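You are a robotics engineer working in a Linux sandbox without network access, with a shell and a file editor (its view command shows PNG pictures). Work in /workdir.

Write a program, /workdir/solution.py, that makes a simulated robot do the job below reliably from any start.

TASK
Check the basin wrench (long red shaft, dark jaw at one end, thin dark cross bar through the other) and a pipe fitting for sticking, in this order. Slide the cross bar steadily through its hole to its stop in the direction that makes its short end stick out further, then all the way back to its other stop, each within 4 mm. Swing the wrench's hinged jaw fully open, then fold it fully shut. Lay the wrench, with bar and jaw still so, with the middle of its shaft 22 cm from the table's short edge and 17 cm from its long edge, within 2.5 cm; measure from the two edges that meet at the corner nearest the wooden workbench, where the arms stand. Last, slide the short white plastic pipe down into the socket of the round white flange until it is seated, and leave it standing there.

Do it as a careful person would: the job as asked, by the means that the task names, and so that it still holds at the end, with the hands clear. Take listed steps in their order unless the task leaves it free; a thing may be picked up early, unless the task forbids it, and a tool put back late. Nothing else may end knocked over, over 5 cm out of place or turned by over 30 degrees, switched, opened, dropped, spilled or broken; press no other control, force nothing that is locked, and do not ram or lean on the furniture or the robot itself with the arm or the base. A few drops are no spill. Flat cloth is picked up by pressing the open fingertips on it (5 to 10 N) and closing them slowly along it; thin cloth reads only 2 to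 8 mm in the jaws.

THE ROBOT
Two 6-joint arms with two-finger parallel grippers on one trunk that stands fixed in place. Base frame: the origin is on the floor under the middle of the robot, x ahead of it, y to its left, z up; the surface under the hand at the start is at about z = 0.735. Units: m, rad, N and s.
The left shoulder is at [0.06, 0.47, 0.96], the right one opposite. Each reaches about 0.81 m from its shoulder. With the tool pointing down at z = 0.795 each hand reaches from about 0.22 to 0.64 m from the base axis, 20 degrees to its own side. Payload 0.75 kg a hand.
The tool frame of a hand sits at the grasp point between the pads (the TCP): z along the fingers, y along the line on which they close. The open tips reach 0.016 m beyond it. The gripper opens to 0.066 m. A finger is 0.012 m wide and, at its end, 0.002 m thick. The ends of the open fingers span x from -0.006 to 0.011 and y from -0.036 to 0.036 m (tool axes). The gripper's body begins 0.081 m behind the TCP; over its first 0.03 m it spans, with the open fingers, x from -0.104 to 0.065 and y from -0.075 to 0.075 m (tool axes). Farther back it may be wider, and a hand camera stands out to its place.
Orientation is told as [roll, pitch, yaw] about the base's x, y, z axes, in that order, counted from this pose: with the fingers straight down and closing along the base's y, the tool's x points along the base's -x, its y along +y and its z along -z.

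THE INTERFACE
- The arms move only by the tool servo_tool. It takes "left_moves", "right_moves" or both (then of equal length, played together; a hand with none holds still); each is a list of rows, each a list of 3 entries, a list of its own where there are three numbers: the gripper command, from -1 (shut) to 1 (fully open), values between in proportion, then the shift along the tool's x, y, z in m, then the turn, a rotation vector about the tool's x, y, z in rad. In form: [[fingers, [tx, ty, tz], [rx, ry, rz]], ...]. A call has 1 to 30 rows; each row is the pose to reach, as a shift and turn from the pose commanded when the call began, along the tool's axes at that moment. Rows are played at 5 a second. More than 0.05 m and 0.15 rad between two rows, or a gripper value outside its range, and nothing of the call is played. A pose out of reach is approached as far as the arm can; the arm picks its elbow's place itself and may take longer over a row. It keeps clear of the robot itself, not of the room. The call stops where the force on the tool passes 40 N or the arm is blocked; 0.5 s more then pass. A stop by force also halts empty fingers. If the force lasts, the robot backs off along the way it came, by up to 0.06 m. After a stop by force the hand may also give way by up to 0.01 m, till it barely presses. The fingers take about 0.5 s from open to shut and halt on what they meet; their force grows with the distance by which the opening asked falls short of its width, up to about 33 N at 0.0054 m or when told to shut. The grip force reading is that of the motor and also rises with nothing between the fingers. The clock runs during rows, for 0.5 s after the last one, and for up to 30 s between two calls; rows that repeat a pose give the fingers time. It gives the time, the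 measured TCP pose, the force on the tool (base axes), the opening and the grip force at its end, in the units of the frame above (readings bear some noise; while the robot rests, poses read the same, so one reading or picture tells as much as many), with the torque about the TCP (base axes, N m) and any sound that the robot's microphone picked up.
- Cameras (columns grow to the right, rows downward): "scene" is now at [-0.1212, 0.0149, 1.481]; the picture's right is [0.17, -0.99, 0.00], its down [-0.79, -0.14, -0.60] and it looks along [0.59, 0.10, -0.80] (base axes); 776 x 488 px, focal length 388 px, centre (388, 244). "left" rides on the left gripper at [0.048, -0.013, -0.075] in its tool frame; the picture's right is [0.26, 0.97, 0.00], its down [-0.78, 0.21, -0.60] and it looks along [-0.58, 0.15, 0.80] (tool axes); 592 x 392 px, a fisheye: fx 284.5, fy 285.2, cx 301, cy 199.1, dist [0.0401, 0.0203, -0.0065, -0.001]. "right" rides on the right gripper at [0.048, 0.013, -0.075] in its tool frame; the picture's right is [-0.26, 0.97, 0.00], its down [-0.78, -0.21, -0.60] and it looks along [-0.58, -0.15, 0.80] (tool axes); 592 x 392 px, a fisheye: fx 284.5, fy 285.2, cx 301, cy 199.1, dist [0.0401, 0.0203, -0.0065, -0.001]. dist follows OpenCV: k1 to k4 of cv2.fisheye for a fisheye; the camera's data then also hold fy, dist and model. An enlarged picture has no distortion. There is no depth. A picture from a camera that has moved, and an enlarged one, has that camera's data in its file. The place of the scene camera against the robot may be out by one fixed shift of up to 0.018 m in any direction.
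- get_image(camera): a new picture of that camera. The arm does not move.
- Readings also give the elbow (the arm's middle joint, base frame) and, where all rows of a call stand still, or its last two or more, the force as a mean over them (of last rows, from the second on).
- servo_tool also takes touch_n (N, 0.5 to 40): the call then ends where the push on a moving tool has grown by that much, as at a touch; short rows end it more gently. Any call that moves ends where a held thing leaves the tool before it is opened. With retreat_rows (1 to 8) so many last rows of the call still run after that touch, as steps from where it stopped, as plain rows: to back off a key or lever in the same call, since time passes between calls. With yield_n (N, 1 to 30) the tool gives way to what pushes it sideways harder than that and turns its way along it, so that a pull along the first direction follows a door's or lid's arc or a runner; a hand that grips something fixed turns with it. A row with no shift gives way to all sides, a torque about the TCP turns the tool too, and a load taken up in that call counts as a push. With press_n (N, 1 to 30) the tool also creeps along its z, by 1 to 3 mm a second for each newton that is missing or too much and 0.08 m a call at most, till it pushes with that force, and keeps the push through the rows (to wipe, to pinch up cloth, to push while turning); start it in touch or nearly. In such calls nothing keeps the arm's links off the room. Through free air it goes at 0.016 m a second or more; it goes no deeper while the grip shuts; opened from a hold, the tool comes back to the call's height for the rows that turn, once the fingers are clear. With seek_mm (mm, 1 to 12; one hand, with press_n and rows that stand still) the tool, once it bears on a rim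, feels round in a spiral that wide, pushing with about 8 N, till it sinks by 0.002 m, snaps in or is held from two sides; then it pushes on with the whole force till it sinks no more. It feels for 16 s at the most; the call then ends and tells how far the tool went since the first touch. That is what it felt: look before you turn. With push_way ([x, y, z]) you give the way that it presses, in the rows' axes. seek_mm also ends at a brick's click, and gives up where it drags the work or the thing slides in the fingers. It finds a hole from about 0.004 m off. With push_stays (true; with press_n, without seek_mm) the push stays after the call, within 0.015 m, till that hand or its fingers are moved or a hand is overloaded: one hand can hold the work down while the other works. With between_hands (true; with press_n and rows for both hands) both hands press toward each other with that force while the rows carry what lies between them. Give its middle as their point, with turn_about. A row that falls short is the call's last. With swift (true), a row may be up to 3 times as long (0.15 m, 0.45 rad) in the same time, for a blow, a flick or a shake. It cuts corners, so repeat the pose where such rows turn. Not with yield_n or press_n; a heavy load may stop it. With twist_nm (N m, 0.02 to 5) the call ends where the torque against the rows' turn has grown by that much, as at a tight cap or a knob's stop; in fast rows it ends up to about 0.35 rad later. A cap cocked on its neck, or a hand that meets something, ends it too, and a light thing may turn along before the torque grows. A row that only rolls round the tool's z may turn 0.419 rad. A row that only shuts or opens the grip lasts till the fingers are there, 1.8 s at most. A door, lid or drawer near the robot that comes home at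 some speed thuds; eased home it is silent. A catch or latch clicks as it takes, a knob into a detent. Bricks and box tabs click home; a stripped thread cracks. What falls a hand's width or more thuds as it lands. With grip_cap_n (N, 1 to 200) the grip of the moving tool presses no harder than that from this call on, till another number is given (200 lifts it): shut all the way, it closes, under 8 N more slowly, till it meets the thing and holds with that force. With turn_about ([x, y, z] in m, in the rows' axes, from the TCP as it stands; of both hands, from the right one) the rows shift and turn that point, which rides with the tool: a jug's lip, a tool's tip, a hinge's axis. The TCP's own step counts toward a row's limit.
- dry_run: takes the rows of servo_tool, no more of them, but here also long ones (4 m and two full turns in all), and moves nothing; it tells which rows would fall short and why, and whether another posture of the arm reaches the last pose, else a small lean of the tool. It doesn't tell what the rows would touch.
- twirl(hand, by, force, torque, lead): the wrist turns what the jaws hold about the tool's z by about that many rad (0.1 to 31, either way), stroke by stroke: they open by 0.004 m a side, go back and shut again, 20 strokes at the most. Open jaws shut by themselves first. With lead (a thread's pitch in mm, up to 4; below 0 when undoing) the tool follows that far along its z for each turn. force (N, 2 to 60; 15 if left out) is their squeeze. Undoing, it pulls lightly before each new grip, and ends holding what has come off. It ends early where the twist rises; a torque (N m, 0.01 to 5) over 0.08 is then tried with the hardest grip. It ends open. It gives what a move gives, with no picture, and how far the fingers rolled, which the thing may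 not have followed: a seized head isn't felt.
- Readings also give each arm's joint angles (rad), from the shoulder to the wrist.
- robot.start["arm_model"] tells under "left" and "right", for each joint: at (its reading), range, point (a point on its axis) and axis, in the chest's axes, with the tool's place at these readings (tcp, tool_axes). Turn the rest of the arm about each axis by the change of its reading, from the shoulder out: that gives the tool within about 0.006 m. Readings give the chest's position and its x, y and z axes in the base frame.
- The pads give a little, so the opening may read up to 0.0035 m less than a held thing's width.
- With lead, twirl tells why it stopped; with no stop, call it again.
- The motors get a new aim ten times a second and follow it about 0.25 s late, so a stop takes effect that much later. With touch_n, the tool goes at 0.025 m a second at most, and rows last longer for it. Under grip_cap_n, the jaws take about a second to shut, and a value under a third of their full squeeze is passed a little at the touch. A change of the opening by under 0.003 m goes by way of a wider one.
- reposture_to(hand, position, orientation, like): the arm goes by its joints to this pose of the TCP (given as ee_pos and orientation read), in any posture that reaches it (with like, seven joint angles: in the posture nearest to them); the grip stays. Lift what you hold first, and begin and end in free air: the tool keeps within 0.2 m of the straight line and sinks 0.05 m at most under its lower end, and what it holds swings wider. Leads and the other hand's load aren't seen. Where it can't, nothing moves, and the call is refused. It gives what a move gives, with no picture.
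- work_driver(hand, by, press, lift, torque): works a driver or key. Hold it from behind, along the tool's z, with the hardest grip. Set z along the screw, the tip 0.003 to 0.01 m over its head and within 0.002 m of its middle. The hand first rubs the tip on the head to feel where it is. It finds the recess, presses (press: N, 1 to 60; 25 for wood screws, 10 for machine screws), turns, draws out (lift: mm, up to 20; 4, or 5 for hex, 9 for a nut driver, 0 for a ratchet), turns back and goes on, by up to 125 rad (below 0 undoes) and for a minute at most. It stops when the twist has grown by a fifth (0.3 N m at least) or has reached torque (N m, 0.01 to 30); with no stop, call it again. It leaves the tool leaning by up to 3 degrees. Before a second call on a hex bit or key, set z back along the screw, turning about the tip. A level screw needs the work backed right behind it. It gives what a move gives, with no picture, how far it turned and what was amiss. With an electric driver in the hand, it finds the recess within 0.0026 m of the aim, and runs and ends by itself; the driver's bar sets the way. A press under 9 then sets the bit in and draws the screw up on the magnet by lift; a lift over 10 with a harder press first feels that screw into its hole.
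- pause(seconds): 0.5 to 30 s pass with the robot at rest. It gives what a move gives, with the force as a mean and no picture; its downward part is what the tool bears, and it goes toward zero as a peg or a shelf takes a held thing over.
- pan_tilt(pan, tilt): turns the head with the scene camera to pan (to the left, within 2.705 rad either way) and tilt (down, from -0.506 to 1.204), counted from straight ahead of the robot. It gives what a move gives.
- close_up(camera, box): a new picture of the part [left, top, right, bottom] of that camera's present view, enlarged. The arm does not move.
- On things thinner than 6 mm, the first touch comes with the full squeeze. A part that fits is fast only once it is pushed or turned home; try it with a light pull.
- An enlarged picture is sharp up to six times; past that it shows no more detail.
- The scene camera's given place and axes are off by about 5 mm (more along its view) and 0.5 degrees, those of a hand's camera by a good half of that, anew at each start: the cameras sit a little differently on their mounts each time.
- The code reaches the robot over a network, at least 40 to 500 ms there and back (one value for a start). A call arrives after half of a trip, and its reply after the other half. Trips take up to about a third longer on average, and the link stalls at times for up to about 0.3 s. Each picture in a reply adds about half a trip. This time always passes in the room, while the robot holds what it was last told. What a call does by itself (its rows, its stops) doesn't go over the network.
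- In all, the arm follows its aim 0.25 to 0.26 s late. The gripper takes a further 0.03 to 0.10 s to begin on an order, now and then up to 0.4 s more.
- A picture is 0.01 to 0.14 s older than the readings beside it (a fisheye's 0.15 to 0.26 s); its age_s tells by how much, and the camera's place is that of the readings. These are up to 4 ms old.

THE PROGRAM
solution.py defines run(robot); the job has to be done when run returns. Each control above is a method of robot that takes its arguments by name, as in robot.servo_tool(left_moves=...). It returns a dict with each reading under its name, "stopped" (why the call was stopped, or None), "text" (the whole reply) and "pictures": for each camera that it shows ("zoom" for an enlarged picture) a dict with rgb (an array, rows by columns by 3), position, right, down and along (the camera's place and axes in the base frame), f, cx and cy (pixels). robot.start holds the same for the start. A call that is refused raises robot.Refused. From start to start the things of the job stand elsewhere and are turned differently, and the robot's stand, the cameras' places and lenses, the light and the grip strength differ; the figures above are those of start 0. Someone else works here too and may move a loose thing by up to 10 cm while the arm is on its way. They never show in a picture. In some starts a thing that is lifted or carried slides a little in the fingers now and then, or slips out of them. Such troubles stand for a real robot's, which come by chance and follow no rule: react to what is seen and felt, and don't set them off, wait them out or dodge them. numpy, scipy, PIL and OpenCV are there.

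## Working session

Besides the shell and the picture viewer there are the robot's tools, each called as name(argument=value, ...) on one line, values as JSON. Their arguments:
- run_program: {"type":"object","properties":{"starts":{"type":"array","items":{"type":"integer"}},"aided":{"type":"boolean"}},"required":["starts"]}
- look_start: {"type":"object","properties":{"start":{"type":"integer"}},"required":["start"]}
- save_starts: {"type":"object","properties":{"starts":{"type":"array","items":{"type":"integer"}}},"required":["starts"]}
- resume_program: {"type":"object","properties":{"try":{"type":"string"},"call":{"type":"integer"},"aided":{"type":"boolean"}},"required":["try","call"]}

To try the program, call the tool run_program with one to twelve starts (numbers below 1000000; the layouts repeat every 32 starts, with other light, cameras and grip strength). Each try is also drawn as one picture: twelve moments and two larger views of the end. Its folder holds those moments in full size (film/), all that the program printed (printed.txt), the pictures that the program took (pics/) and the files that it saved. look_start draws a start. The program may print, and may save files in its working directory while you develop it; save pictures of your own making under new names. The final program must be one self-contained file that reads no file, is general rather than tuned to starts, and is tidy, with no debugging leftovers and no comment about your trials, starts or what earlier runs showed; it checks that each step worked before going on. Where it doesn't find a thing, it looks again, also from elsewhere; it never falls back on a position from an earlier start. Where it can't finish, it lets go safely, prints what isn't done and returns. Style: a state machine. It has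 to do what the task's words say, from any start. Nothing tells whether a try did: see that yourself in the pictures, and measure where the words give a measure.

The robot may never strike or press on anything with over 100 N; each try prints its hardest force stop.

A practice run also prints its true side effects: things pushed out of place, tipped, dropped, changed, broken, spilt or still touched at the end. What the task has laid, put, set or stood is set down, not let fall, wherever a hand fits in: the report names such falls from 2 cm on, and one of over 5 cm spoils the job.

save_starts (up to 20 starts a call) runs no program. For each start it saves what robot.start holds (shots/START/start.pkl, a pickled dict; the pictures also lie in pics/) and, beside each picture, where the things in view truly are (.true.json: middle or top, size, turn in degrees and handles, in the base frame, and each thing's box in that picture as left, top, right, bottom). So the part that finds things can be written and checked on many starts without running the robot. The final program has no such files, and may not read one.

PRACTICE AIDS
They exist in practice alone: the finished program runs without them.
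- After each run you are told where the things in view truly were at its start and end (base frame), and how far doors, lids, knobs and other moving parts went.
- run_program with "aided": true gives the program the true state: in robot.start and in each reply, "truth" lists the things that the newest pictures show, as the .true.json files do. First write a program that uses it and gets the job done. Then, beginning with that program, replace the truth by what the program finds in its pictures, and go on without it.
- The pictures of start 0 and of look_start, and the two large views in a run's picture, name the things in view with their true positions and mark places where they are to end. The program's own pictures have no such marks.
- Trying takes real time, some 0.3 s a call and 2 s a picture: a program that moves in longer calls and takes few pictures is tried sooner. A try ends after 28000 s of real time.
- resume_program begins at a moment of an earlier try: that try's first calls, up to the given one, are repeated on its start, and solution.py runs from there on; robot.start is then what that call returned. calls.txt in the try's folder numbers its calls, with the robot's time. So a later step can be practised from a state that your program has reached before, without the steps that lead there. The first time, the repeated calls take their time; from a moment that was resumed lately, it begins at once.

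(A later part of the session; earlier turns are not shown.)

```bash
cd /workdir; cat src/c_arm.py
```

```text
# ---------------------------------------------------------------- the arms

JOINTS = [0, 1, 3, 4, 5, 6]
OPEN = 0.066
TIP = 0.016
FINGERTIPS = np.array([[0.004, -OPEN / 2, TIP], [0.004, OPEN / 2, TIP]])
WEDGE = np.array([(0.0086, 0, TIP), (-0.0012, 0, TIP), (0.0086, 0.0014, TIP), (0.0133, 0.002, -0.008),
                  (0.0133, 0.0124, -0.008), (-0.0093, 0.002, -0.008), (-0.0093, 0.0124, -0.008)])
KNUCKLE = np.array([(x, y, -0.04) for x in (-0.019, 0.019) for y in (0.004, 0.03)])
FINGERS = [[((WEDGE + Y * OPEN / 2) * [1, side, 1], DARK, 0.0005) for side in (-1, 1)]]
HAND_BODY = np.array([(x, y, z) for x in (-0.104, -0.02, 0.065) for y in (-0.075, 0, 0.075) for z in (-0.081, -0.125)]
                     + [(x, y, -0.23) for x in (-0.05, 0.05) for y in (-0.05, 0.05)])
STAND_FRONT, STAND_TOP = 0.17, 0.835
SHOULDER_STRENGTH = 17.2
TRUST = np.array([0.6, 0.6, 0.6, 0.3, 0.3, 0.3])


class Chain:
    """The kinematics of one arm."""

    def __init__(self, model, chest):
        self.at = np.array(model['at'])[JOINTS]
        self.range = np.array(model['range'])[JOINTS]
        self.points = apply(chest, np.array(model['point'])[JOINTS])
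        self.axes = unit(np.array(model['axis'])[JOINTS]) @ chest[:3, :3].T
        self.tool = chest @ frame(nearest_rotation(np.array(model['tool_axes']).T), model['tcp'])
        T, J, points = self.forward(np.zeros(6))
        self.home = T, points, J[3:].T

    def forward(self, q):
        """The tool's pose, the Jacobian and the joints' places."""
        T = np.eye(4)
        points, axes = np.empty((2, 6, 3))
        for j, (a, p, d) in enumerate(zip(self.axes, self.points, q - self.at)):
            points[j], axes[j] = T[:3, :3] @ p + T[:3, 3], T[:3, :3] @ a
            R = turn(a * d)
            T = T @ frame(R, p - R @ p)
        T = T @ self.tool
        return T, np.vstack([np.cross(axes, T[:3, 3] - points).T, axes.T]), points

    def pose(self, q):
        return self.forward(q)[0]

    def posture(self, T):
        """The joint angles that reach T with the elbow up and the wrist bent forward, or None."""
        home, points, axes = self.home
        shoulder, out = points[1], np.cross(axes[1], Z)
        upper, fore = points[2] - shoulder, points[4] - points[2]
        wrist = apply(T @ inv(home), points[4]) - shoulder
        a, b, c = norm(upper), norm(fore), norm(wrist)
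        if not abs(a - b) < c < a + b:
            return None
        lean = np.arctan2(norm(wrist[:2]), wrist[2])
        q1 = np.arctan2(np.cross(out, wrist) @ axes[0], out @ wrist)
        q2 = lean - np.arccos((a * a + c * c - b * b) / (2 * a * c)) - np.arctan2(upper @ out, upper[2])
        q3 = lean + np.arccos((b * b + c * c - a * a) / (2 * b * c)) - np.arctan2(fore @ out, fore[2]) - q2
        basis = np.array([axes[3], axes[4], np.cross(axes[3], axes[4])])
        M = basis @ (turn(axes[0] * q1) @ turn(axes[1] * (q2 + q3))).T @ T[:3, :3] @ home[:3, :3].T @ basis.T
        q4, q5 = np.arctan2(M[1, 0], -M[2, 0]), np.arctan2(np.hypot(M[1, 0], M[2, 0]), M[0, 0])
        q6 = np.arctan2(M[0, 1], M[0, 2]) * np.sign(axes[3] @ axes[5])
        return np.array([q1, q2, q3, q4, q5, q6])

    def margin(self, q):
        return np.minimum(q - self.range[:, 0], self.range[:, 1] - q).min()


class Arm:
    """One arm. Poses are true ones: the joints' zero errors are taken out, and their friction is aimed past."""

    def __init__(self, robot, side):
        self.robot, self.side = robot, side
        start = robot.start
        chest = frame(nearest_rotation(np.array(start['chest axes']).T), start['chest position'])
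        self.chain = Chain(start['arm_model'][side], chest)
        self.shoulder = self.chain.points[1]
        self.base, self.zero = np.eye(4), np.zeros(6)
        self.fingers, self.weight, self.strength = 1.0, 0.0, SHOULDER_STRENGTH
        self.read(start)
        self.mount = self.told_mount = inv(self.chain.pose(self.q)) @ View(start['pictures'][side]).told
        self.blind = None
        self.aim = self.q + self.lags(self.q).mean(0)

    def read(self, reply):
        side = self.side
        R = Rotation.from_euler('xyz', reply[side + '_orientation']).as_matrix() @ DOWN
        self.q = self.joints_at(frame(R, reply[side + '_ee_pos']), np.array(reply[side + '_joint angles'])[JOINTS])
        self.width = reply[side + '_grip_width']
        self.stopped = reply.get('stopped')

    def joints_at(self, T, near):
        A, J, _ = self.chain.forward(near)
        weight = np.array([5.0, 5, 5, 1, 1, 1])
        J = J * weight[:, None]
        return near + np.linalg.solve(J.T @ J + 0.003 * np.eye(6), J.T @ (gap(A, T) * weight))

    @property
    def pose(self):
        return self.base @ self.chain.pose(self.q + self.zero)

    def azimuth(self, point):
        return np.arctan2(point[1] - self.shoulder[1], point[0] - self.shoulder[0])

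    def lags(self, q):
        """How far the aim must lie from each joint to move it down, and to move it up its range."""
        T, J, points = self.chain.forward(q)
        reach = 0.5 * (norm((points[4] - points[1])[:2]) + norm((T[:3, 3] - points[1])[:2]))
        return np.array([[-0.003, -0.013 - 0.06 * reach, -0.0115, -0.0015, -0.003, -0.0015],
                         [0.003, 0.002, 0.001, 0.0015, 0.003, 0.0015]]) + np.outer([0.008, 0.003], J[2] * self.weight)

    def play(self, aims, fingers=None):
        """Sends joint aims as rows."""
        fingers = self.fingers if fingers is None else float(fingers)
        for k in range(0, len(aims), 30):
            back = inv(self.chain.pose(self.aim))
            steps = [back @ self.chain.pose(a) for a in aims[k:k + 30]]
            rows = [[fingers, D[:3, 3].tolist(), rotvec(D[:3, :3]).tolist()] for D in steps]
            self.read(self.robot.servo_tool(**{self.side + '_moves': rows}))
            self.fingers, self.aim = fingers, aims[k + len(rows) - 1]
            if self.stopped:
                self.aim = self.q.copy()
                raise Trouble('the %s arm was stopped: %s' % (self.side, self.stopped))

    def run_joints(self, path, free=True):
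        """Runs through true joint angles. In free air, where the arm ends tells where its aim lies."""
        aim, aims = self.aim, []
        held, way = self.q.copy(), np.zeros(6)
        for q in np.array(path) - self.zero:
            low, high = self.lags(q)
            moves = np.abs(q - held) > 0.001
            way = np.where(moves, np.sign(q - held), way)
            held = np.where(moves, q, held)
            target = np.where(moves, q + np.where(way > 0, high, low), aim)
            g = gap(self.chain.pose(aim), self.chain.pose(target))
            n = int(max(1, np.ceil(norm(g[:3]) / 0.045), np.ceil(norm(g[3:]) / 0.135)))
            aims += list(np.linspace(aim, target, n + 1)[1:])
            aim = target
        before = self.q, self.aim  # dev
        self.play(aims + [aim])
        keep('move', [], side=self.side, q0=before[0], aim0=before[1], aims=np.array(aims), path=np.array(path) - self.zero, q=self.q, way=way, free=free, width=self.width)  # dev
        if free:
            low, high = self.lags(self.q)
            self.aim = self.aim + (way != 0) * TRUST * (self.q + np.where(way > 0, high, low) - self.aim)

    def relax(self):
        """Stops pushing on or holding up whatever the hand is at."""
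        self.weight = 0.0
        self.play(list(np.linspace(self.aim, self.q + self.lags(self.q).mean(0), 3)[1:]))

    def room(self, T):
        """How far the hand's body keeps from the robot's stand and the arm's own foot."""
        points = apply(T, HAND_BODY)
        stand = np.maximum(points[:, 0] - STAND_FRONT, points[:, 2] - STAND_TOP)
        return min(stand.min(), norm((points - self.shoulder)[:, :2]).min() - 0.14)

    def strain(self, q):
        """Grows as a posture nears a joint's end, a straight elbow or wrist, or the stand; infinite where it is no good."""
        slack = np.array([(self.chain.margin(q - self.zero) - 0.03) / 0.25, (q[2] - 0.8) / 0.55,
                          (q[4] - 0.2) / 0.35, (self.room(self.chain.pose(q)) - 0.003) / 0.02])
        return np.inf if slack.min() < 0 else (np.maximum(0, 1 - slack) ** 2).sum()

    def joint_path(self, poses, start=None):
        """True joint angles for poses in a row, or None if the arm cannot run through them. A joint may fall a little short at its end."""
        path, back, last = [], inv(self.base), start
        for T in poses:
            q = self.chain.posture(back @ T)
            if q is None:
                return None
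            near = self.zero if last is None else last
            q = near + wrap(q - near)
            if self.chain.margin(q - self.zero) < -0.06 or (last is not None and np.abs(q - last).max() > 2.0):
                return None
            last = np.clip(q - self.zero, *(self.chain.range + [0.01, -0.01]).T) + self.zero
            path.append(last)
        return path

    def cost(self, poses):
        """How awkward it is to run through these poses; infinite if it cannot be done."""
        path = self.joint_path(poses)
        return np.inf if path is None else max(map(self.strain, path))

    def moment(self, q, weight):
        """The torque that the arm and its load put on the shoulder."""
        T, _, points = self.chain.forward(q)
        return norm((np.array([points[2], points[4], T[:3, 3]]) - points[1])[:, :2]) @ [12, 18, 4.5 + weight]

    def can_carry(self, poses, weight):
        """Whether the shoulder is strong enough to rise wherever these poses ask it to."""
        path = self.joint_path(poses)
        return path is not None and all(b[1] >= a[1] or self.moment(a, weight) < self.strength for a, b in zip(path, path[1:]))

    def travel(self, T, height=0.06, load=np.zeros((0, 3))):
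        """Goes to T by turning the joints evenly. On the way the shoulder lifts the hand and its load
        (points in the tool's frame) to a height above the table."""
        def clearance(q):
            pose = self.chain.pose(q)
            return np.array([apply(pose, np.vstack([FINGERTIPS, HAND_BODY, load]))[:, 2].min() - TABLE, self.room(pose)])

        goal = self.joint_path([T])
        if goal is None:
            raise Trouble('a pose is out of the %s arm\'s reach' % self.side)
        start, end = self.q + self.zero, goal[0]
        distance = max(norm(gap(self.pose, T)[:3]) / 0.033, norm(end - start) / 0.13)
        n = int(distance * (1.5 if len(load) else 1)) + 3
        ease = (1 - np.cos(np.linspace(0, np.pi, n + 1)[1:])) / 4 + np.linspace(0, 0.5, n + 1)[1:]
        path = start + np.outer(ease, end - start)
        first, last = clearance(start), clearance(end)
        for i, q in enumerate(path[:-1], 1):
            least = np.min([[height, 0.035], first + 0.025 * i, last + 0.025 * (n - i)], 0)
            while (clearance(q) < least).any() and q[1] > -0.8:
                q[1] -= 0.005
        self.run_joints(path)

    def follow(self, poses, free=True):
        path = self.joint_path(poses, self.q + self.zero)
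        if path is None:
            raise Trouble('a pose is out of the %s arm\'s reach' % self.side)
        self.run_joints(path, free)

    def go(self, T, step=0.015, free=True):
        self.follow(between(self.pose, T, step, step * 4 + 0.02), free)

    def grip(self, opening):
        """Sets the fingers; 0 shuts them hard."""
        self.play([self.aim] * 4, np.clip(2 * opening / OPEN - 1, -1, 1))

    def look(self, box=(60, 0, 540, 330)):
        view = View(self.robot.close_up(camera=self.side, box=list(box))['pictures']['zoom'])
        view.joints = self.joints_at(view.told @ inv(self.told_mount), self.q)
        self.place(view)
        view.blind = self.blind if self.fingers > 0.9 else self.finger_mask(view)
        return view

    def place(self, view):
        view.pose = self.base @ self.chain.pose(view.joints + self.zero) @ self.mount

    def finger_mask(self, view):
        mask = np.zeros(view.rgb.shape[:2], np.uint8)
        for side in (-1, 1):
            corners = apply(view.pose @ inv(self.mount), (np.vstack([WEDGE, KNUCKLE]) + Y * self.width / 2) * [1, side, 1])
            cv2.fillConvexPoly(mask, cv2.convexHull(view.project(corners).astype(np.int32)), 1)
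        dark = view.rgb.mean(2) < 0.35 * view.white.mean()
        return cv2.dilate(cv2.dilate(mask, np.ones((13, 13))) * dark, np.ones((7, 7))) > 0

    def viewpoint(self, target, distance, yaw=0.0, pitch=0.0, roll=0.0):
        """A good pose to look at a target from, near the one asked for, or None. The yaw counts from straight out."""
        options = []
        for lean, short in itertools.product((0, -0.15, 0.15, -0.3, -0.45), (0, 0.05, 0.1)):
            out = turn(Z * self.azimuth(target))
            R = out @ turn(Y * lean) @ turn(Z * yaw) @ turn(Y * pitch) @ turn(X * roll) @ DOWN
            sight = self.mount[:3, 3] + self.mount[:3, :3] @ unit([0, -0.35, 1]) * distance
            T = frame(R, target - out @ X * short - R @ sight)
            if apply(T, np.vstack([FINGERTIPS, HAND_BODY]))[:, 2].min() > TABLE + 0.085:
                options.append((self.cost([T]) + 0.5 * abs(lean) + 3 * short, T))
        cost, T = min(options, key=first_of, default=(np.inf, None))
        return T if np.isfinite(cost) else None

    def calibrate(self, views):
        """Finds the joints' zero errors and the camera's seat from points that the views share. Tells whether it could."""
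        grey = np.array([cv2.cvtColor(v.rgb, cv2.COLOR_RGB2GRAY) for v in views])
        dark = cv2.morphologyEx((grey.max(0) < 75).astype(np.uint8), cv2.MORPH_OPEN, np.ones((3, 3)))
        patches = cv2.connectedComponents(cv2.dilate(dark, np.ones((13, 13))))[1]
        self.blind = np.isin(patches, patches[-1]) & (patches > 0)
        sift, equalise = cv2.SIFT_create(1500, contrastThreshold=0.008), cv2.createCLAHE(3, (6, 6))
        found = [sift.detectAndCompute(equalise.apply(g), (~self.blind).astype(np.uint8)) for g in grey]
        pairs = []
        for i, j in itertools.combinations(range(len(views)), 2):
            a, b = shared_points(found[i], found[j], views[i])
            pairs += [(i, j, *u, *v) for u, v in zip(views[i].local_ray(a), views[j].local_ray(b))]
        if len(pairs) < 200:
            return False
        pairs = np.array(pairs)
        first, second = pairs[:, :2].T.astype(int)
        tips = self.seen_fingertips(views)
        spread = np.array([0.001, 0.003, 0.01, 0.1, 0.1, 0.2, 0.004, 0.004, 0.004, 0.005, 0.005, 0.005])

        def misses(x):
            mount = nudged(self.told_mount, x[6:])
            T = np.array([self.chain.pose(v.joints + x[:6]) @ mount for v in views])
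            a = np.einsum('nij,nj->ni', T[first, :3, :3], pairs[:, 2:5])
            b = np.einsum('nij,nj->ni', T[second, :3, :3], pairs[:, 5:8])
            stride = T[second, :3, 3] - T[first, :3, 3]
            na, nb = np.cross(stride, a), np.cross(stride, b)
            pixels = (na * b).sum(1) / np.hypot(norm(na), norm(nb)) * views[0].f
            pixels = np.sign(pixels) * softness * np.sqrt(np.log1p((pixels / softness) ** 2))
            seat = [] if tips is None else (apply(mount, tips) - FINGERTIPS).ravel() / 0.0003
            return np.r_[pixels, seat, 2 * x / spread]

        x = np.zeros(12)
        for softness in (20, 4, 1):
            fit = least_squares(misses, x, x_scale=spread)
            x = fit.x
        log('calibrated', self.side, len(views), len(pairs), tips is not None, np.degrees(x[:6]).round(2), (x[6:9] * 1000).round(1), np.degrees(x[9:]).round(2), np.median(np.abs(fit.fun)).round(2))  # dev
        if tips is None or np.median(np.abs(fit.fun)) > 0.5:
            return False
        self.base, self.zero, self.mount = np.eye(4), x[:6], nudged(self.told_mount, x[6:])
        for view in views:
            view.blind = self.blind
            self.place(view)
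        return True

    def seen_fingertips(self, views):
        """The open fingertips in the camera's frame, from each pixel's brightest moment; None if they are unclear."""
        view = copy.copy(views[0])
        view.rgb = np.max([v.rgb for v in views], 0)
        view.pose, view.features = self.told_mount, None
        view.blind = np.min([norm(view.pixels() - uv) for uv in view.project(FINGERTIPS)], 0) > view.f / 6

        def poses(x):
            return [frame(turn(Z * x[3]), x[:3])]

        fit = Fit([view], FINGERS, poses, np.zeros(4), [0.005, 0.005, 0.005, 0.007], (0.012, 0.006, 0.003, 0.001))
        return view.local(apply(poses(fit.x)[0], FINGERTIPS)) if fit.support() > 0.7 else None


def shared_points(first, second, view):
    """The pixels of two pictures that show the same points."""
    none = np.zeros((2, 0, 2))
    if min(len(first[0]), len(second[0])) < 15:
        return none
    good = [a for a, b in cv2.BFMatcher().knnMatch(first[1], second[1], k=2) if a.distance < 0.75 * b.distance]
    if len(good) < 15:
        return none
    a = np.array([first[0][m.queryIdx].pt for m in good])
    b = np.array([second[0][m.trainIdx].pt for m in good])
    K = np.array([[view.f, 0, view.centre[0]], [0, view.f, view.centre[1]], [0, 0, 1]])
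    ok = cv2.findEssentialMat(a, b, K, cv2.RANSAC, 0.999, 0.8)[1]
    if ok is None or ok.sum() < 12:
        return none
    keep = np.flatnonzero(ok)[::max(1, int(ok.sum()) // 80)]
    return a[keep], b[keep]
```

```bash
cd /workdir; cat src/d_things.py src/e_bench.py
```

```text
# ---------------------------------------------------------------- the things

class Chart:
    """A view as seen from above, to try a thing at all places of a square at once."""

    def __init__(self, view, thing, middle, radius):
        self.view, self.thing, self.middle = view, thing, np.array(middle[:2])
        self.n, self.pad = int(radius / thing.cell), int(thing.size / thing.cell) + 4
        self.layers, self.answers = {}, {}

    def layer(self, level):
        if level not in self.layers:
            rgb, shown = self.view.from_above(self.middle, self.n + self.pad, self.thing.cell, TABLE + 0.008 * level + 0.001)
            features = edge_features(rgb)
            slopes = [cv2.Sobel(features, cv2.CV_32F, dx, 1 - dx) / 8 for dx in (1, 0)]
            self.layers[level] = shown, *slopes, self.thing.paint(cv2.blur(rgb, (3, 3)), self.view.white)
        return self.layers[level]

    def answer(self, level, kind, way):
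        """Where there is an edge of this kind that faces this way; with no kind, where the colour suits."""
        if (level, kind, way) not in self.answers:
            shown, gx, gy, value = self.layer(level)
            if kind is not None:
                gx, gy = gx[..., kind], gy[..., kind]
                slope = gx ** 2 + gy ** 2 + 1e-6
                facing = -(gx * np.cos(way * np.pi / 12) + gy * np.sin(way * np.pi / 12)) / np.sqrt(slope)
                value = (facing if kind == PALE else np.maximum(facing, 0)) ** 10 * slope / (1 + slope)
            self.answers[level, kind, way] = np.dstack([value * shown, shown]).astype(np.float32)
        return self.answers[level, kind, way]

    def tally(self, points, kinds=None, angles=0.0):
        """The mean answer at these points, for each shift of them; it fades where too few of them are in view."""
        size = 2 * self.n + 1
        cells = np.clip(np.round((points[:, :2] - self.middle) / self.thing.cell).astype(int) + self.pad, 0, 2 * self.pad)
        levels = np.round((points[:, 2] - TABLE) / 0.008).astype(int)
        ways = np.round(angles * 12 / np.pi).astype(int) % 24
        total = np.zeros((size, size, 2), np.float32)
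        for r, c, *key in np.broadcast(cells[:, 1], cells[:, 0], levels, kinds, ways):
            total += self.answer(*key)[r:r + size, c:c + size]
        return total[..., 0] / np.maximum(total[..., 1], max(0.55 * total[self.n, self.n, 1], 0.2 * len(points)))


class Thing:
    """A thing that lies flat; x holds its x, y, z and yaw, and whatever else of it can move."""

    cell = 0.002
    reaches = (0.006, 0.003, 0.002, 0.001)
    period = 2 * np.pi
    weight = 0.0

    def __init__(self):
        self.x = np.array(self.rest, float)
        self.placed = False
        self.misses = []

    def poses(self, x):
        return [flat_frame(*x[:4])] * len(self.bodies)

    @property
    def pose(self):
        return flat_frame(*self.x[:4])

    def paint(self, rgb, white):
        """How well colours suit the thing, from 0 to 1."""
        L = np.log(rgb + 6.0) - np.log(white + 6.0)
        return np.clip((L.mean(-1) + 1.5) / 0.5, 0, 1) * np.clip((0.55 - np.ptp(L, axis=-1)) / 0.2, 0, 1)

    def likeness(self, chart, poses):
        """How much each place of a chart looks like the thing, from 0 to 1."""
        view = chart.view
        samples = outline(view, self.bodies, poses)
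        samples = samples[::1 + len(samples) // 130]
        points = placed(samples, poses)
        along = view.hit(view.project(placed(samples, poses, 0.001)), points[:, 2]) - points
        edges = chart.tally(points, samples[:, 7].astype(int), np.arctan2(along[:, 0], -along[:, 1]))
        return edges * chart.tally(apply(poses[0], self.core)) ** 2

    def search(self, view, middle, radius, swing=np.pi, count=4, allowed=None):
        """Rough places within a square where a picture looks like the thing, the best first, each with its likeness."""
        chart = Chart(view, self, middle, radius)
        step = 1.6 * self.cell / self.size
        n = int(min(swing, self.period / 2) / step + 0.5)
        yaws = self.x[3] + np.arange(-n, n + 1) * step
        s = np.arange(-chart.n, chart.n + 1) * self.cell
        places = np.dstack(np.meshgrid(middle[0] + s, middle[1] + s))
        best, turns = np.zeros((2, len(s), len(s)))
        for yaw in yaws:
            score = self.likeness(chart, self.poses(np.r_[middle[:2], self.x[2], yaw, self.x[4:]]))
            turns[score > best] = yaw
            best = np.maximum(best, score)
        if allowed is not None:
            best *= allowed(places, turns)
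        found = []
        for _ in range(count):
            r, c = np.unravel_index(best.argmax(), best.shape)
            found.append((best[r, c], np.r_[places[r, c], self.x[2], turns[r, c], self.x[4:]]))
            cv2.circle(best, (int(c), int(r)), 2 if radius < 0.05 else 6, 0, -1)
        return found

    def fit(self, views, guess):
        return Fit(views, self.bodies, self.poses, guess, self.spread, self.reaches)

    def sightings(self, views, *square, **options):
        """Fits to the views from the places that a search of the first one gives, the best first, each with its score."""
        found = [(likeness, self.fit(views, x)) for likeness, x in self.search(views[0], *square, **options) if likeness > 0.02]
        return sorted(((likeness * fit.support(), fit) for likeness, fit in found), key=first_of, reverse=True)

    def adopt(self, views, fit):
        self.x = fit.x

    def track(self, views, radius=0.025, swing=0.25):
        """Looks for the thing near its last place. Tells whether it is there."""
        keep('track', views, name=self.name, x=self.x, radius=radius)  # dev
        found = self.sightings(views, self.x, radius, swing) + self.sightings(views, self.x, 0.005, 0.03, count=1)
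        for score, fit in sorted(found, key=first_of, reverse=True)[:1]:
            log('   track', self.name, round(float(score), 2), [round(float(fit.support(b)), 2) for b in range(len(self.bodies))], ((fit.x - self.x) * 1000).round(1))  # dev
            if score > self.least_score and fit.support() > self.least_support:
                self.adopt(views, fit)
                return True
        return False

    def refuted(self, x):
        """Whether a hand's camera has twice failed to see it there."""
        return sum(norm(x[:2] - miss[:2]) < 0.02 for miss in self.misses) > 1

    def discs(self, x=None, top=True):
        """The room that it takes, as rows of x, y, the height of its top or bottom, and a radius."""
        poses = self.poses(self.x if x is None else x)
        return np.vstack([np.c_[apply(T, d[:, :3])[:, :2], TABLE + d[:, 2] * top, d[:, 3]] for T, d in zip(poses, self.room)])


def spots(a, b, height, radius, n=1):
    return np.c_[np.linspace(a, b, n), np.full(n, height), np.full(n, radius)]


SLIDE, ANGLE = 4, 5
SHAFT_RADIUS = 0.0088
BAR_TRAVEL = 0.030
BAR_LINE = np.array([[-0.1210, -0.0224], [-0.1231, -0.007], [-0.1238, 0.016], [-0.1248, 0.034],
                     [-0.1277, 0.054], [-0.1341, 0.076], [-0.1432, 0.0996]])
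CAP_LENGTH = 0.0047
JAW_TRAVEL = np.radians(60)
JAW_PIVOT = np.array([0.1408, 0.0039, 0.001])


def wrench_bodies():
    line = np.c_[BAR_LINE, np.full(len(BAR_LINE), -0.001)]
    shaft = [(rod([-0.14, 0, -0.001], [0.126, 0, 0.001], SHAFT_RADIUS), RED, 0.003),
             (prism([(0.125, -0.0082), (0.1396, -0.0082), (0.1396, 0.0082), (0.125, 0.0082)], -0.01, 0.012), DARK, 0.0015)]
    bar = [(rod(a, b, 0.0043, 16), DARK, 0.002) for a, b in zip(line, line[1:])]
    bar.append((rod(line[0], line[0] + CAP_LENGTH * unit(line[0] - line[1]), 0.0063, 24), DARK, 0.001))
    back = [(0.0008, 0.0122), (0.0109, 0.0082), (0.0121, -0.0307), (0.0026, -0.0399), (0.0002, -0.029)]
    hook = [(0.0026, -0.0399), (-0.0131, -0.0352), (-0.0142, -0.0196), (0.0002, -0.018)]
    jaw = [(prism(part, -0.0087, 0.0087), DARK, 0.0015) for part in (back, hook)]
    return [shaft, bar, jaw]


class Wrench(Thing):
    """Origin in the shaft's middle, x toward the jaw, y toward the bar's long end; the bar slides and the jaw turns."""

    name = 'basin wrench'
    size = 0.19
    cell = 0.003
    weight = 5.0
    rest = (0, 0, TABLE + 0.009, 0, 0.01, 0)
    spread = (0.01, 0.01, 0, 0.04, 0.01, 0.1)
    bodies = wrench_bodies()
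    core = np.linspace([-0.13, 0, 0], [0.12, 0, 0], 26)
    room = [spots((-0.133, 0), (0.135, 0), 0.02, 0.01, 24),
            np.vstack([spots(a, b, 0.014, 0.006, 3)[:2] for a, b in zip(BAR_LINE, BAR_LINE[1:])] + [spots(BAR_LINE[-1], 0, 0.014, 0.006)]),
            spots((0.002, 0.002), (-0.001, -0.026), 0.02, 0.014, 3)]
    least_score, least_support = 0.17, 0.4
    seen = None

    def refined(self, views, fit):
        """The best fit with the bar and the jaw tried all along their ways. The shadow under the bar's cap passes for the cap,
        so a fit one cap further out wins if it is nearly as good."""
        for body, j, travel in ((1, SLIDE, BAR_TRAVEL), (2, ANGLE, JAW_TRAVEL)):
            if fit.support(body) > 0:
                starts = [np.where(np.arange(6) == j, value, fit.x) for value in np.linspace(0, travel, 5)]
                fit = max([fit] + [self.fit(views, x) for x in starts], key=lambda f: f.support() * (-0.12 < f.x[j] / travel < 1.12))
        further = Fit(views, self.bodies, self.poses, fit.x + CAP_LENGTH * (np.arange(6) == SLIDE), self.spread, (0.0015, 0.001))
        return further if further.support() > fit.support() - 0.045 else fit

    def adopt(self, views, fit):
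        """A part that is not seen well stays as it was."""
        fit = self.refined(views, fit)
        self.seen = {SLIDE: fit.support(1) > 0.5 and fit.doubt[SLIDE] < 0.001, ANGLE: fit.support(2) > 0.5 and fit.doubt[ANGLE] < 0.02}
        log('   parts', [round(float(fit.support(b)), 2) for b in range(3)], (fit.doubt * 1000).round(1), 'slide', round(fit.x[4] * 1000, 1), 'jaw', round(np.degrees(fit.x[5]), 1))  # dev
        self.x = np.where([self.seen.get(j, True) for j in range(6)], fit.x, self.x)

    def poses(self, x):
        T = flat_frame(*x[:4])
        return [T, T @ frame(p=-Y * x[4]), T @ frame(turn(Z * x[5]), JAW_PIVOT)]

    def paint(self, rgb, white):
        L = np.log(rgb + 6.0) - np.log(white + 6.0)
        return np.clip((L[..., 0] - L[..., 1] - 0.15) / 0.25, 0, 1)


PIPE_LENGTH, PIPE_RADIUS, PIPE_BORE = 0.110, 0.01065, 0.0079


class Pipe(Thing):
    """Origin in its middle, x along it."""

    name = 'white pipe'
    size = 0.09
    period = np.pi
    rest = (0, 0, TABLE + PIPE_RADIUS, 0)
    spread = (0.01, 0.01, 0, 0.08)
    bodies = [[(rod(-X * PIPE_LENGTH / 2, X * PIPE_LENGTH / 2, PIPE_RADIUS), PALE, 0.002)]
              + [(ring(way * PIPE_LENGTH / 2, X, radius), PALE, 0.0015, way) for way in (X, -X) for radius in (PIPE_RADIUS, PIPE_BORE)]]
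    core = np.array([(x, y, 0) for x in np.linspace(-0.04, 0.04, 7) for y in (-0.007, 0, 0.007)])
    room = [spots((-0.046, 0), (0.046, 0), 2 * PIPE_RADIUS, 0.012, 9)]
    least_score, least_support = 0.1, 0.55
    halo = np.array([(x, y, 0) for x in np.linspace(-0.05, 0.05, 6) for y in (-0.03, -0.02, 0.02, 0.03)])
    beyond = np.array([(x, y, 0) for x in (0.068, 0.075, 0.082) for y in (-0.012, -0.006, 0, 0.006, 0.012)])

    def likeness(self, chart, poses):
        """Its shading runs along it, and stops at its ends."""
        grain, *ends = (chart.tally(apply(poses[0], points), PALE, yaw_of(poses[0]) + np.pi / 2)
                        for points in (self.core, self.beyond, -self.beyond))
        return super().likeness(chart, poses) * chart.tally(apply(poses[0], self.halo)) * grain * (1 - 0.8 * ends[0]) * (1 - 0.8 * ends[1])


PLATE_RADIUS, PLATE_TOP = 0.045, 0.006
BOSS_RADIUS, BOSS_TOP, BORE_RADIUS = 0.0164, 0.032, 0.0116


class Flange(Thing):
    """Origin under its middle."""

    name = 'flange'
    size = 0.05
    period = 0.0
    rest = (0, 0, TABLE, 0)
    spread = (0.01, 0.01, 0, 0)
    bodies = [[(ring(Z * PLATE_TOP, Z, PLATE_RADIUS, 48), PALE, 0.003, Z)],
              [(rod(Z * PLATE_TOP, Z * BOSS_TOP, BOSS_RADIUS), PALE, 0.002),
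               (ring(Z * BOSS_TOP, Z, BOSS_RADIUS), PALE, 0.002, Z),
               (ring(Z * BOSS_TOP, Z, BORE_RADIUS), PALE, 0.001, Z)]]
    core = ring(Z * PLATE_TOP, Z, 0.036, 16)
    room = [spots((0, 0), 0, PLATE_TOP, PLATE_RADIUS), spots((0, 0), 0, BOSS_TOP, BOSS_RADIUS)]
    least_score, least_support = 0.2, 0.55


STANDING = Flange.bodies + [[(rod(Z * BOSS_TOP, Z * (PLATE_TOP + PIPE_LENGTH), PIPE_RADIUS), PALE, 0.004)]
                            + [(ring(Z * (PLATE_TOP + PIPE_LENGTH), Z, radius), PALE, 0.001, Z) for radius in (PIPE_RADIUS, PIPE_BORE)]]
STANDING_SPREAD = (0.01, 0.01, 0.005, 0.015, 0.015)


def standing_poses(x):
    """The flange at x[:2], and the pipe in it, x[2] above its seat and leaning by x[3:]."""
    T = flat_frame(x[0], x[1], TABLE, 0)
    return [T, T, T @ frame(turn([x[3], x[4], 0]), Z * x[2])]


TABLE_HALF = np.array([0.61, 0.30])
TABLE_CORNERS = np.array([[1, 1], [-1, 1], [-1, -1], [1, -1]])


class Table(Thing):
    """Origin in the middle of its top, x along its long edges."""

    name = 'table'
    size = 0.7
    cell = 0.014
    period = np.pi
    reaches = (0.04, 0.02, 0.01, 0.005)
    rest = (0, 0, TABLE, 0)
    spread = (0.03, 0.03, 0, 0.05)
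    bodies = [[(np.vstack([ring([*(c * (TABLE_HALF - 0.055)), z], Z, r) for c in TABLE_CORNERS
                           for z, r in ((0, 0.045), (-0.003, 0.052), (-0.01, 0.055))]), BRIGHT, 0.008)]]
    core = np.array([(x, y, 0) for x in np.linspace(-0.56, 0.56, 9) for y in np.linspace(-0.26, 0.26, 5)])

    def paint(self, rgb, white):
        """Anything but the brownish floor may be the table or lie on it."""
        L = np.log(rgb + 6.0) - np.log(white + 6.0)
        return 1 - np.clip((L[..., 0] - L[..., 2] - 0.15) / 0.1, 0, 1) * (L.mean(-1) > -1.2)

    def inside(self, points):
        """How far points lie within its edges."""
        local = (np.asarray(points)[..., :2] - self.x[:2]) @ self.pose[:2, :2]
        return (TABLE_HALF - np.abs(local)).min(-1)


# ---------------------------------------------------------------- the table as the scene camera sees it

GOAL_FROM_EDGES = np.array([0.22, 0.17])
MAP_MIDDLE, MAP_CELLS, MAP_CELL = np.array([0.45, 0.0]), 330, 0.002
LOW_CLUTTER, TALL_CLUTTER = 0.025, 0.06


def signed_distance(mask):
    mask = mask.astype(np.uint8)
    return (cv2.distanceTransform(1 - mask, cv2.DIST_L2, 5) - cv2.distanceTransform(mask, cv2.DIST_L2, 5)) * MAP_CELL


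class Bench:
    """The table, the job's things on it, and a map of all else that lies there."""

    def __init__(self, robot):
        self.robot = robot
        self.table, self.wrench, self.pipe, self.flange = Table(), Wrench(), Pipe(), Flange()
        self.things = [self.wrench, self.flange, self.pipe]
        self.whole = self.middles = self.goal = self.clutter = None
        self.lift = 0.0

    def look(self, middle=None, half=0.0):
        size = self.robot.start['pictures']['scene']['rgb'].shape[1::-1]
        box = [0, 0, *size]
        if middle is not None:
            uv = self.whole.project(np.c_[middle[:2] + TABLE_CORNERS * half, np.full(4, TABLE)])
            box = np.r_[np.clip(uv.min(0), 0, np.subtract(size, 60)), np.clip(uv.max(0), 60, size)].round().astype(int).tolist()
        view = View(self.robot.close_up(camera='scene', box=box)['pictures']['zoom'])
        view.pose = shifted(view.told, Z * self.lift)
        view.blind = view.hit(view.pixels(), STAND_TOP)[..., 0] < STAND_FRONT + 0.005
        return view

    def tiles(self):
        return [self.look(middle, (0.25, 0.3)) for middle in self.middles]

    def find_table(self, pan):
        def before_robot(places, yaws):
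            return places[..., 0] - TABLE_HALF[0] * abs(np.cos(yaws)) - TABLE_HALF[1] * abs(np.sin(yaws)) > -0.1

        self.robot.pan_tilt(pan=pan, tilt=0.85)
        self.middles = [turn(Z * pan) @ [0.43, y, 0] for y in (0, -0.3, 0.3)]
        self.whole = self.look()
        found = self.table.sightings([self.whole], np.array([0.6, 0]), 0.8, allowed=before_robot)
        if not found or found[0][1].support() < 0.4:
            raise Trouble('the table is not found')
        self.table.x = found[0][1].x

    def find_goal(self, tiles):
        """Corrects the camera's height by the wrench's length, then measures off the goal from the corner nearest the robot."""
        wrench, table = self.wrench, self.table
        view = self.look(wrench.x, wrench.size + 0.01)
        pixel, trials = view.project(wrench.x[:3]), []
        for lift in np.arange(-0.03, 0.031, 0.004):
            view.pose = shifted(view.told, Z * lift)
            for _, fit in wrench.sightings([view], view.hit(pixel, wrench.x[2]), 0.015, 0.03, count=2)[:1]:
                fit = wrench.refined([view], fit)
                trials.append((fit.support(), lift, fit.x))
        support, lift, x = max(trials, key=first_of, default=(0, None, None))
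        if support < wrench.least_support:
            raise Trouble('the wrench is unclear')
        view.pose = shifted(view.told, Z * lift)
        fit = Fit([view], wrench.bodies, wrench.poses, x, np.r_[0.01, 0.01, 0.005, wrench.spread[3:]], (0.002, 0.001))
        self.lift, wrench.x = lift + x[2] - fit.x[2], np.r_[fit.x[:2], x[2], fit.x[3:]]
        for view in [self.whole] + tiles:
            view.pose = shifted(view.told, Z * self.lift)
        table.x = table.fit([self.whole] + tiles, table.x).x
        corner = min(TABLE_CORNERS, key=lambda c: norm(apply(table.pose, [*c * TABLE_HALF, 0])[:2]))
        self.goal = apply(table.pose, [*corner * (TABLE_HALF - GOAL_FROM_EDGES), 0])
        log('table', table.x.round(4), round(float(fit.support()), 2), 'lift', round(self.lift, 4), 'goal', self.goal.round(4))  # dev

    def on_table(self, places, yaws):
        return self.table.inside(places) > 0

    def confirm(self, thing):
        """Tells whether a close picture shows the thing at its last known place."""
        return thing.placed and thing.track([self.look(thing.x, thing.size + 0.01)])

    def find(self, thing, views, middles, radius):
        """Searches pictures for a thing, and takes the best place that it was not shown to be away from."""
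        found = [(score, fit, view) for view, middle in zip(views, middles)
                 for score, fit in thing.sightings([view], middle, radius, allowed=self.on_table)]
        log('   find', thing.name, [(round(float(s), 2), round(float(f.support()), 2), f.x[:2].round(3).tolist()) for s, f, _ in sorted(found, key=first_of, reverse=True)[:5]])  # dev
        for score, fit, view in sorted(found, key=first_of, reverse=True):
            if score > 1.5 * thing.least_score and fit.support() > thing.least_support and not thing.refuted(fit.x):
                thing.adopt([view], fit)
                thing.placed = True
                return True
        return False

    def map_clutter(self, views):
        """Maps the distance to whatever else lies on the table, and to the big dark things, which are tall."""
        size = 2 * MAP_CELLS + 1
        busy, dark, own, shade = np.zeros((4, size, size), np.uint8)
        for view in views:
            rgb, shown = view.from_above(MAP_MIDDLE, MAP_CELLS, MAP_CELL, TABLE)
            L = (np.log(rgb + 6.0) - np.log(view.white + 6.0)).astype(np.float32)
            light = L.mean(2)
            sharp = np.abs(light - cv2.GaussianBlur(light, (0, 0), 1.5)) > 0.09
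            busy |= shown & (sharp | (np.ptp(L, axis=2) > 0.6) | (light < -1.7))
            dark |= shown & (light < -1.0)
        for x, y, top, radius in np.vstack([thing.discs() for thing in self.things]):
            for point in views[0].hit(views[0].project([[x, y, TABLE], [x, y, top]]), TABLE):
                cv2.circle(own, self.cells(point).tolist(), int((radius + 0.009) / MAP_CELL), 1, -1)
                cv2.circle(shade, self.cells(point).tolist(), int((radius + 0.008 + 0.7 * (top - TABLE)) / MAP_CELL), 1, -1)
        s = np.arange(-MAP_CELLS, MAP_CELLS + 1) * MAP_CELL
        busy &= self.table.inside(np.dstack(np.meshgrid(s, s)) + MAP_MIDDLE) > 0.022
        _, patches, stats, _ = cv2.connectedComponentsWithStats(cv2.morphologyEx(busy * (1 - shade), cv2.MORPH_CLOSE, np.ones((5, 5))))
        low = (stats[:, cv2.CC_STAT_AREA] > 25)[patches] & (patches > 0)
        low |= (signed_distance(low) < 0.014) & (busy > own)
        tall = cv2.blur((dark * low).astype(np.float32), (31, 31)) > 0.5
        self.clutter = [(signed_distance(low) + 0.003, LOW_CLUTTER), (signed_distance(tall), TALL_CLUTTER)]

    def cells(self, points):
        return np.clip(np.round((points[..., :2] - MAP_MIDDLE) / MAP_CELL).astype(int) + MAP_CELLS, 0, 2 * MAP_CELLS)

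    def clutter_gap(self, discs):
        """How far discs (x, y, the height of their bottom, radius) keep from the clutter."""
        c, r = self.cells(discs).T
        return min(np.maximum(distance[r, c] - discs[:, 3], discs[:, 2] - TABLE - top).min() for distance, top in self.clutter)

    def crowding(self, discs, *but):
        """Grows as discs near the clutter or the job's things."""
        others = np.vstack([np.zeros((0, 4))] + [thing.discs() for thing in self.things if thing not in but])
        return 0.5 * nearness(self.clutter_gap(discs)) + nearness(disc_gap(discs, others))

    def exposure(self, discs):
        """Grows as a thing nears the table's rim or goes out of sight behind the robot's stand."""
        rim = (self.table.inside(discs) - discs[:, 3]).min()
        return nearness((rim - 0.01) / 4) + 0.3 * nearness((discs[:, 0].min() - STAND_FRONT - 0.02) / 4)


def disc_gap(discs, others):
    apart = norm(discs[:, None, :2] - others[:, :2]) - discs[:, None, 3] - others[:, 3]
    return np.maximum(apart, discs[:, None, 2] - others[:, 2]).min(initial=1.0)


def nearness(distance):
    return max(0.0, 1 - distance / 0.006) ** 2
```

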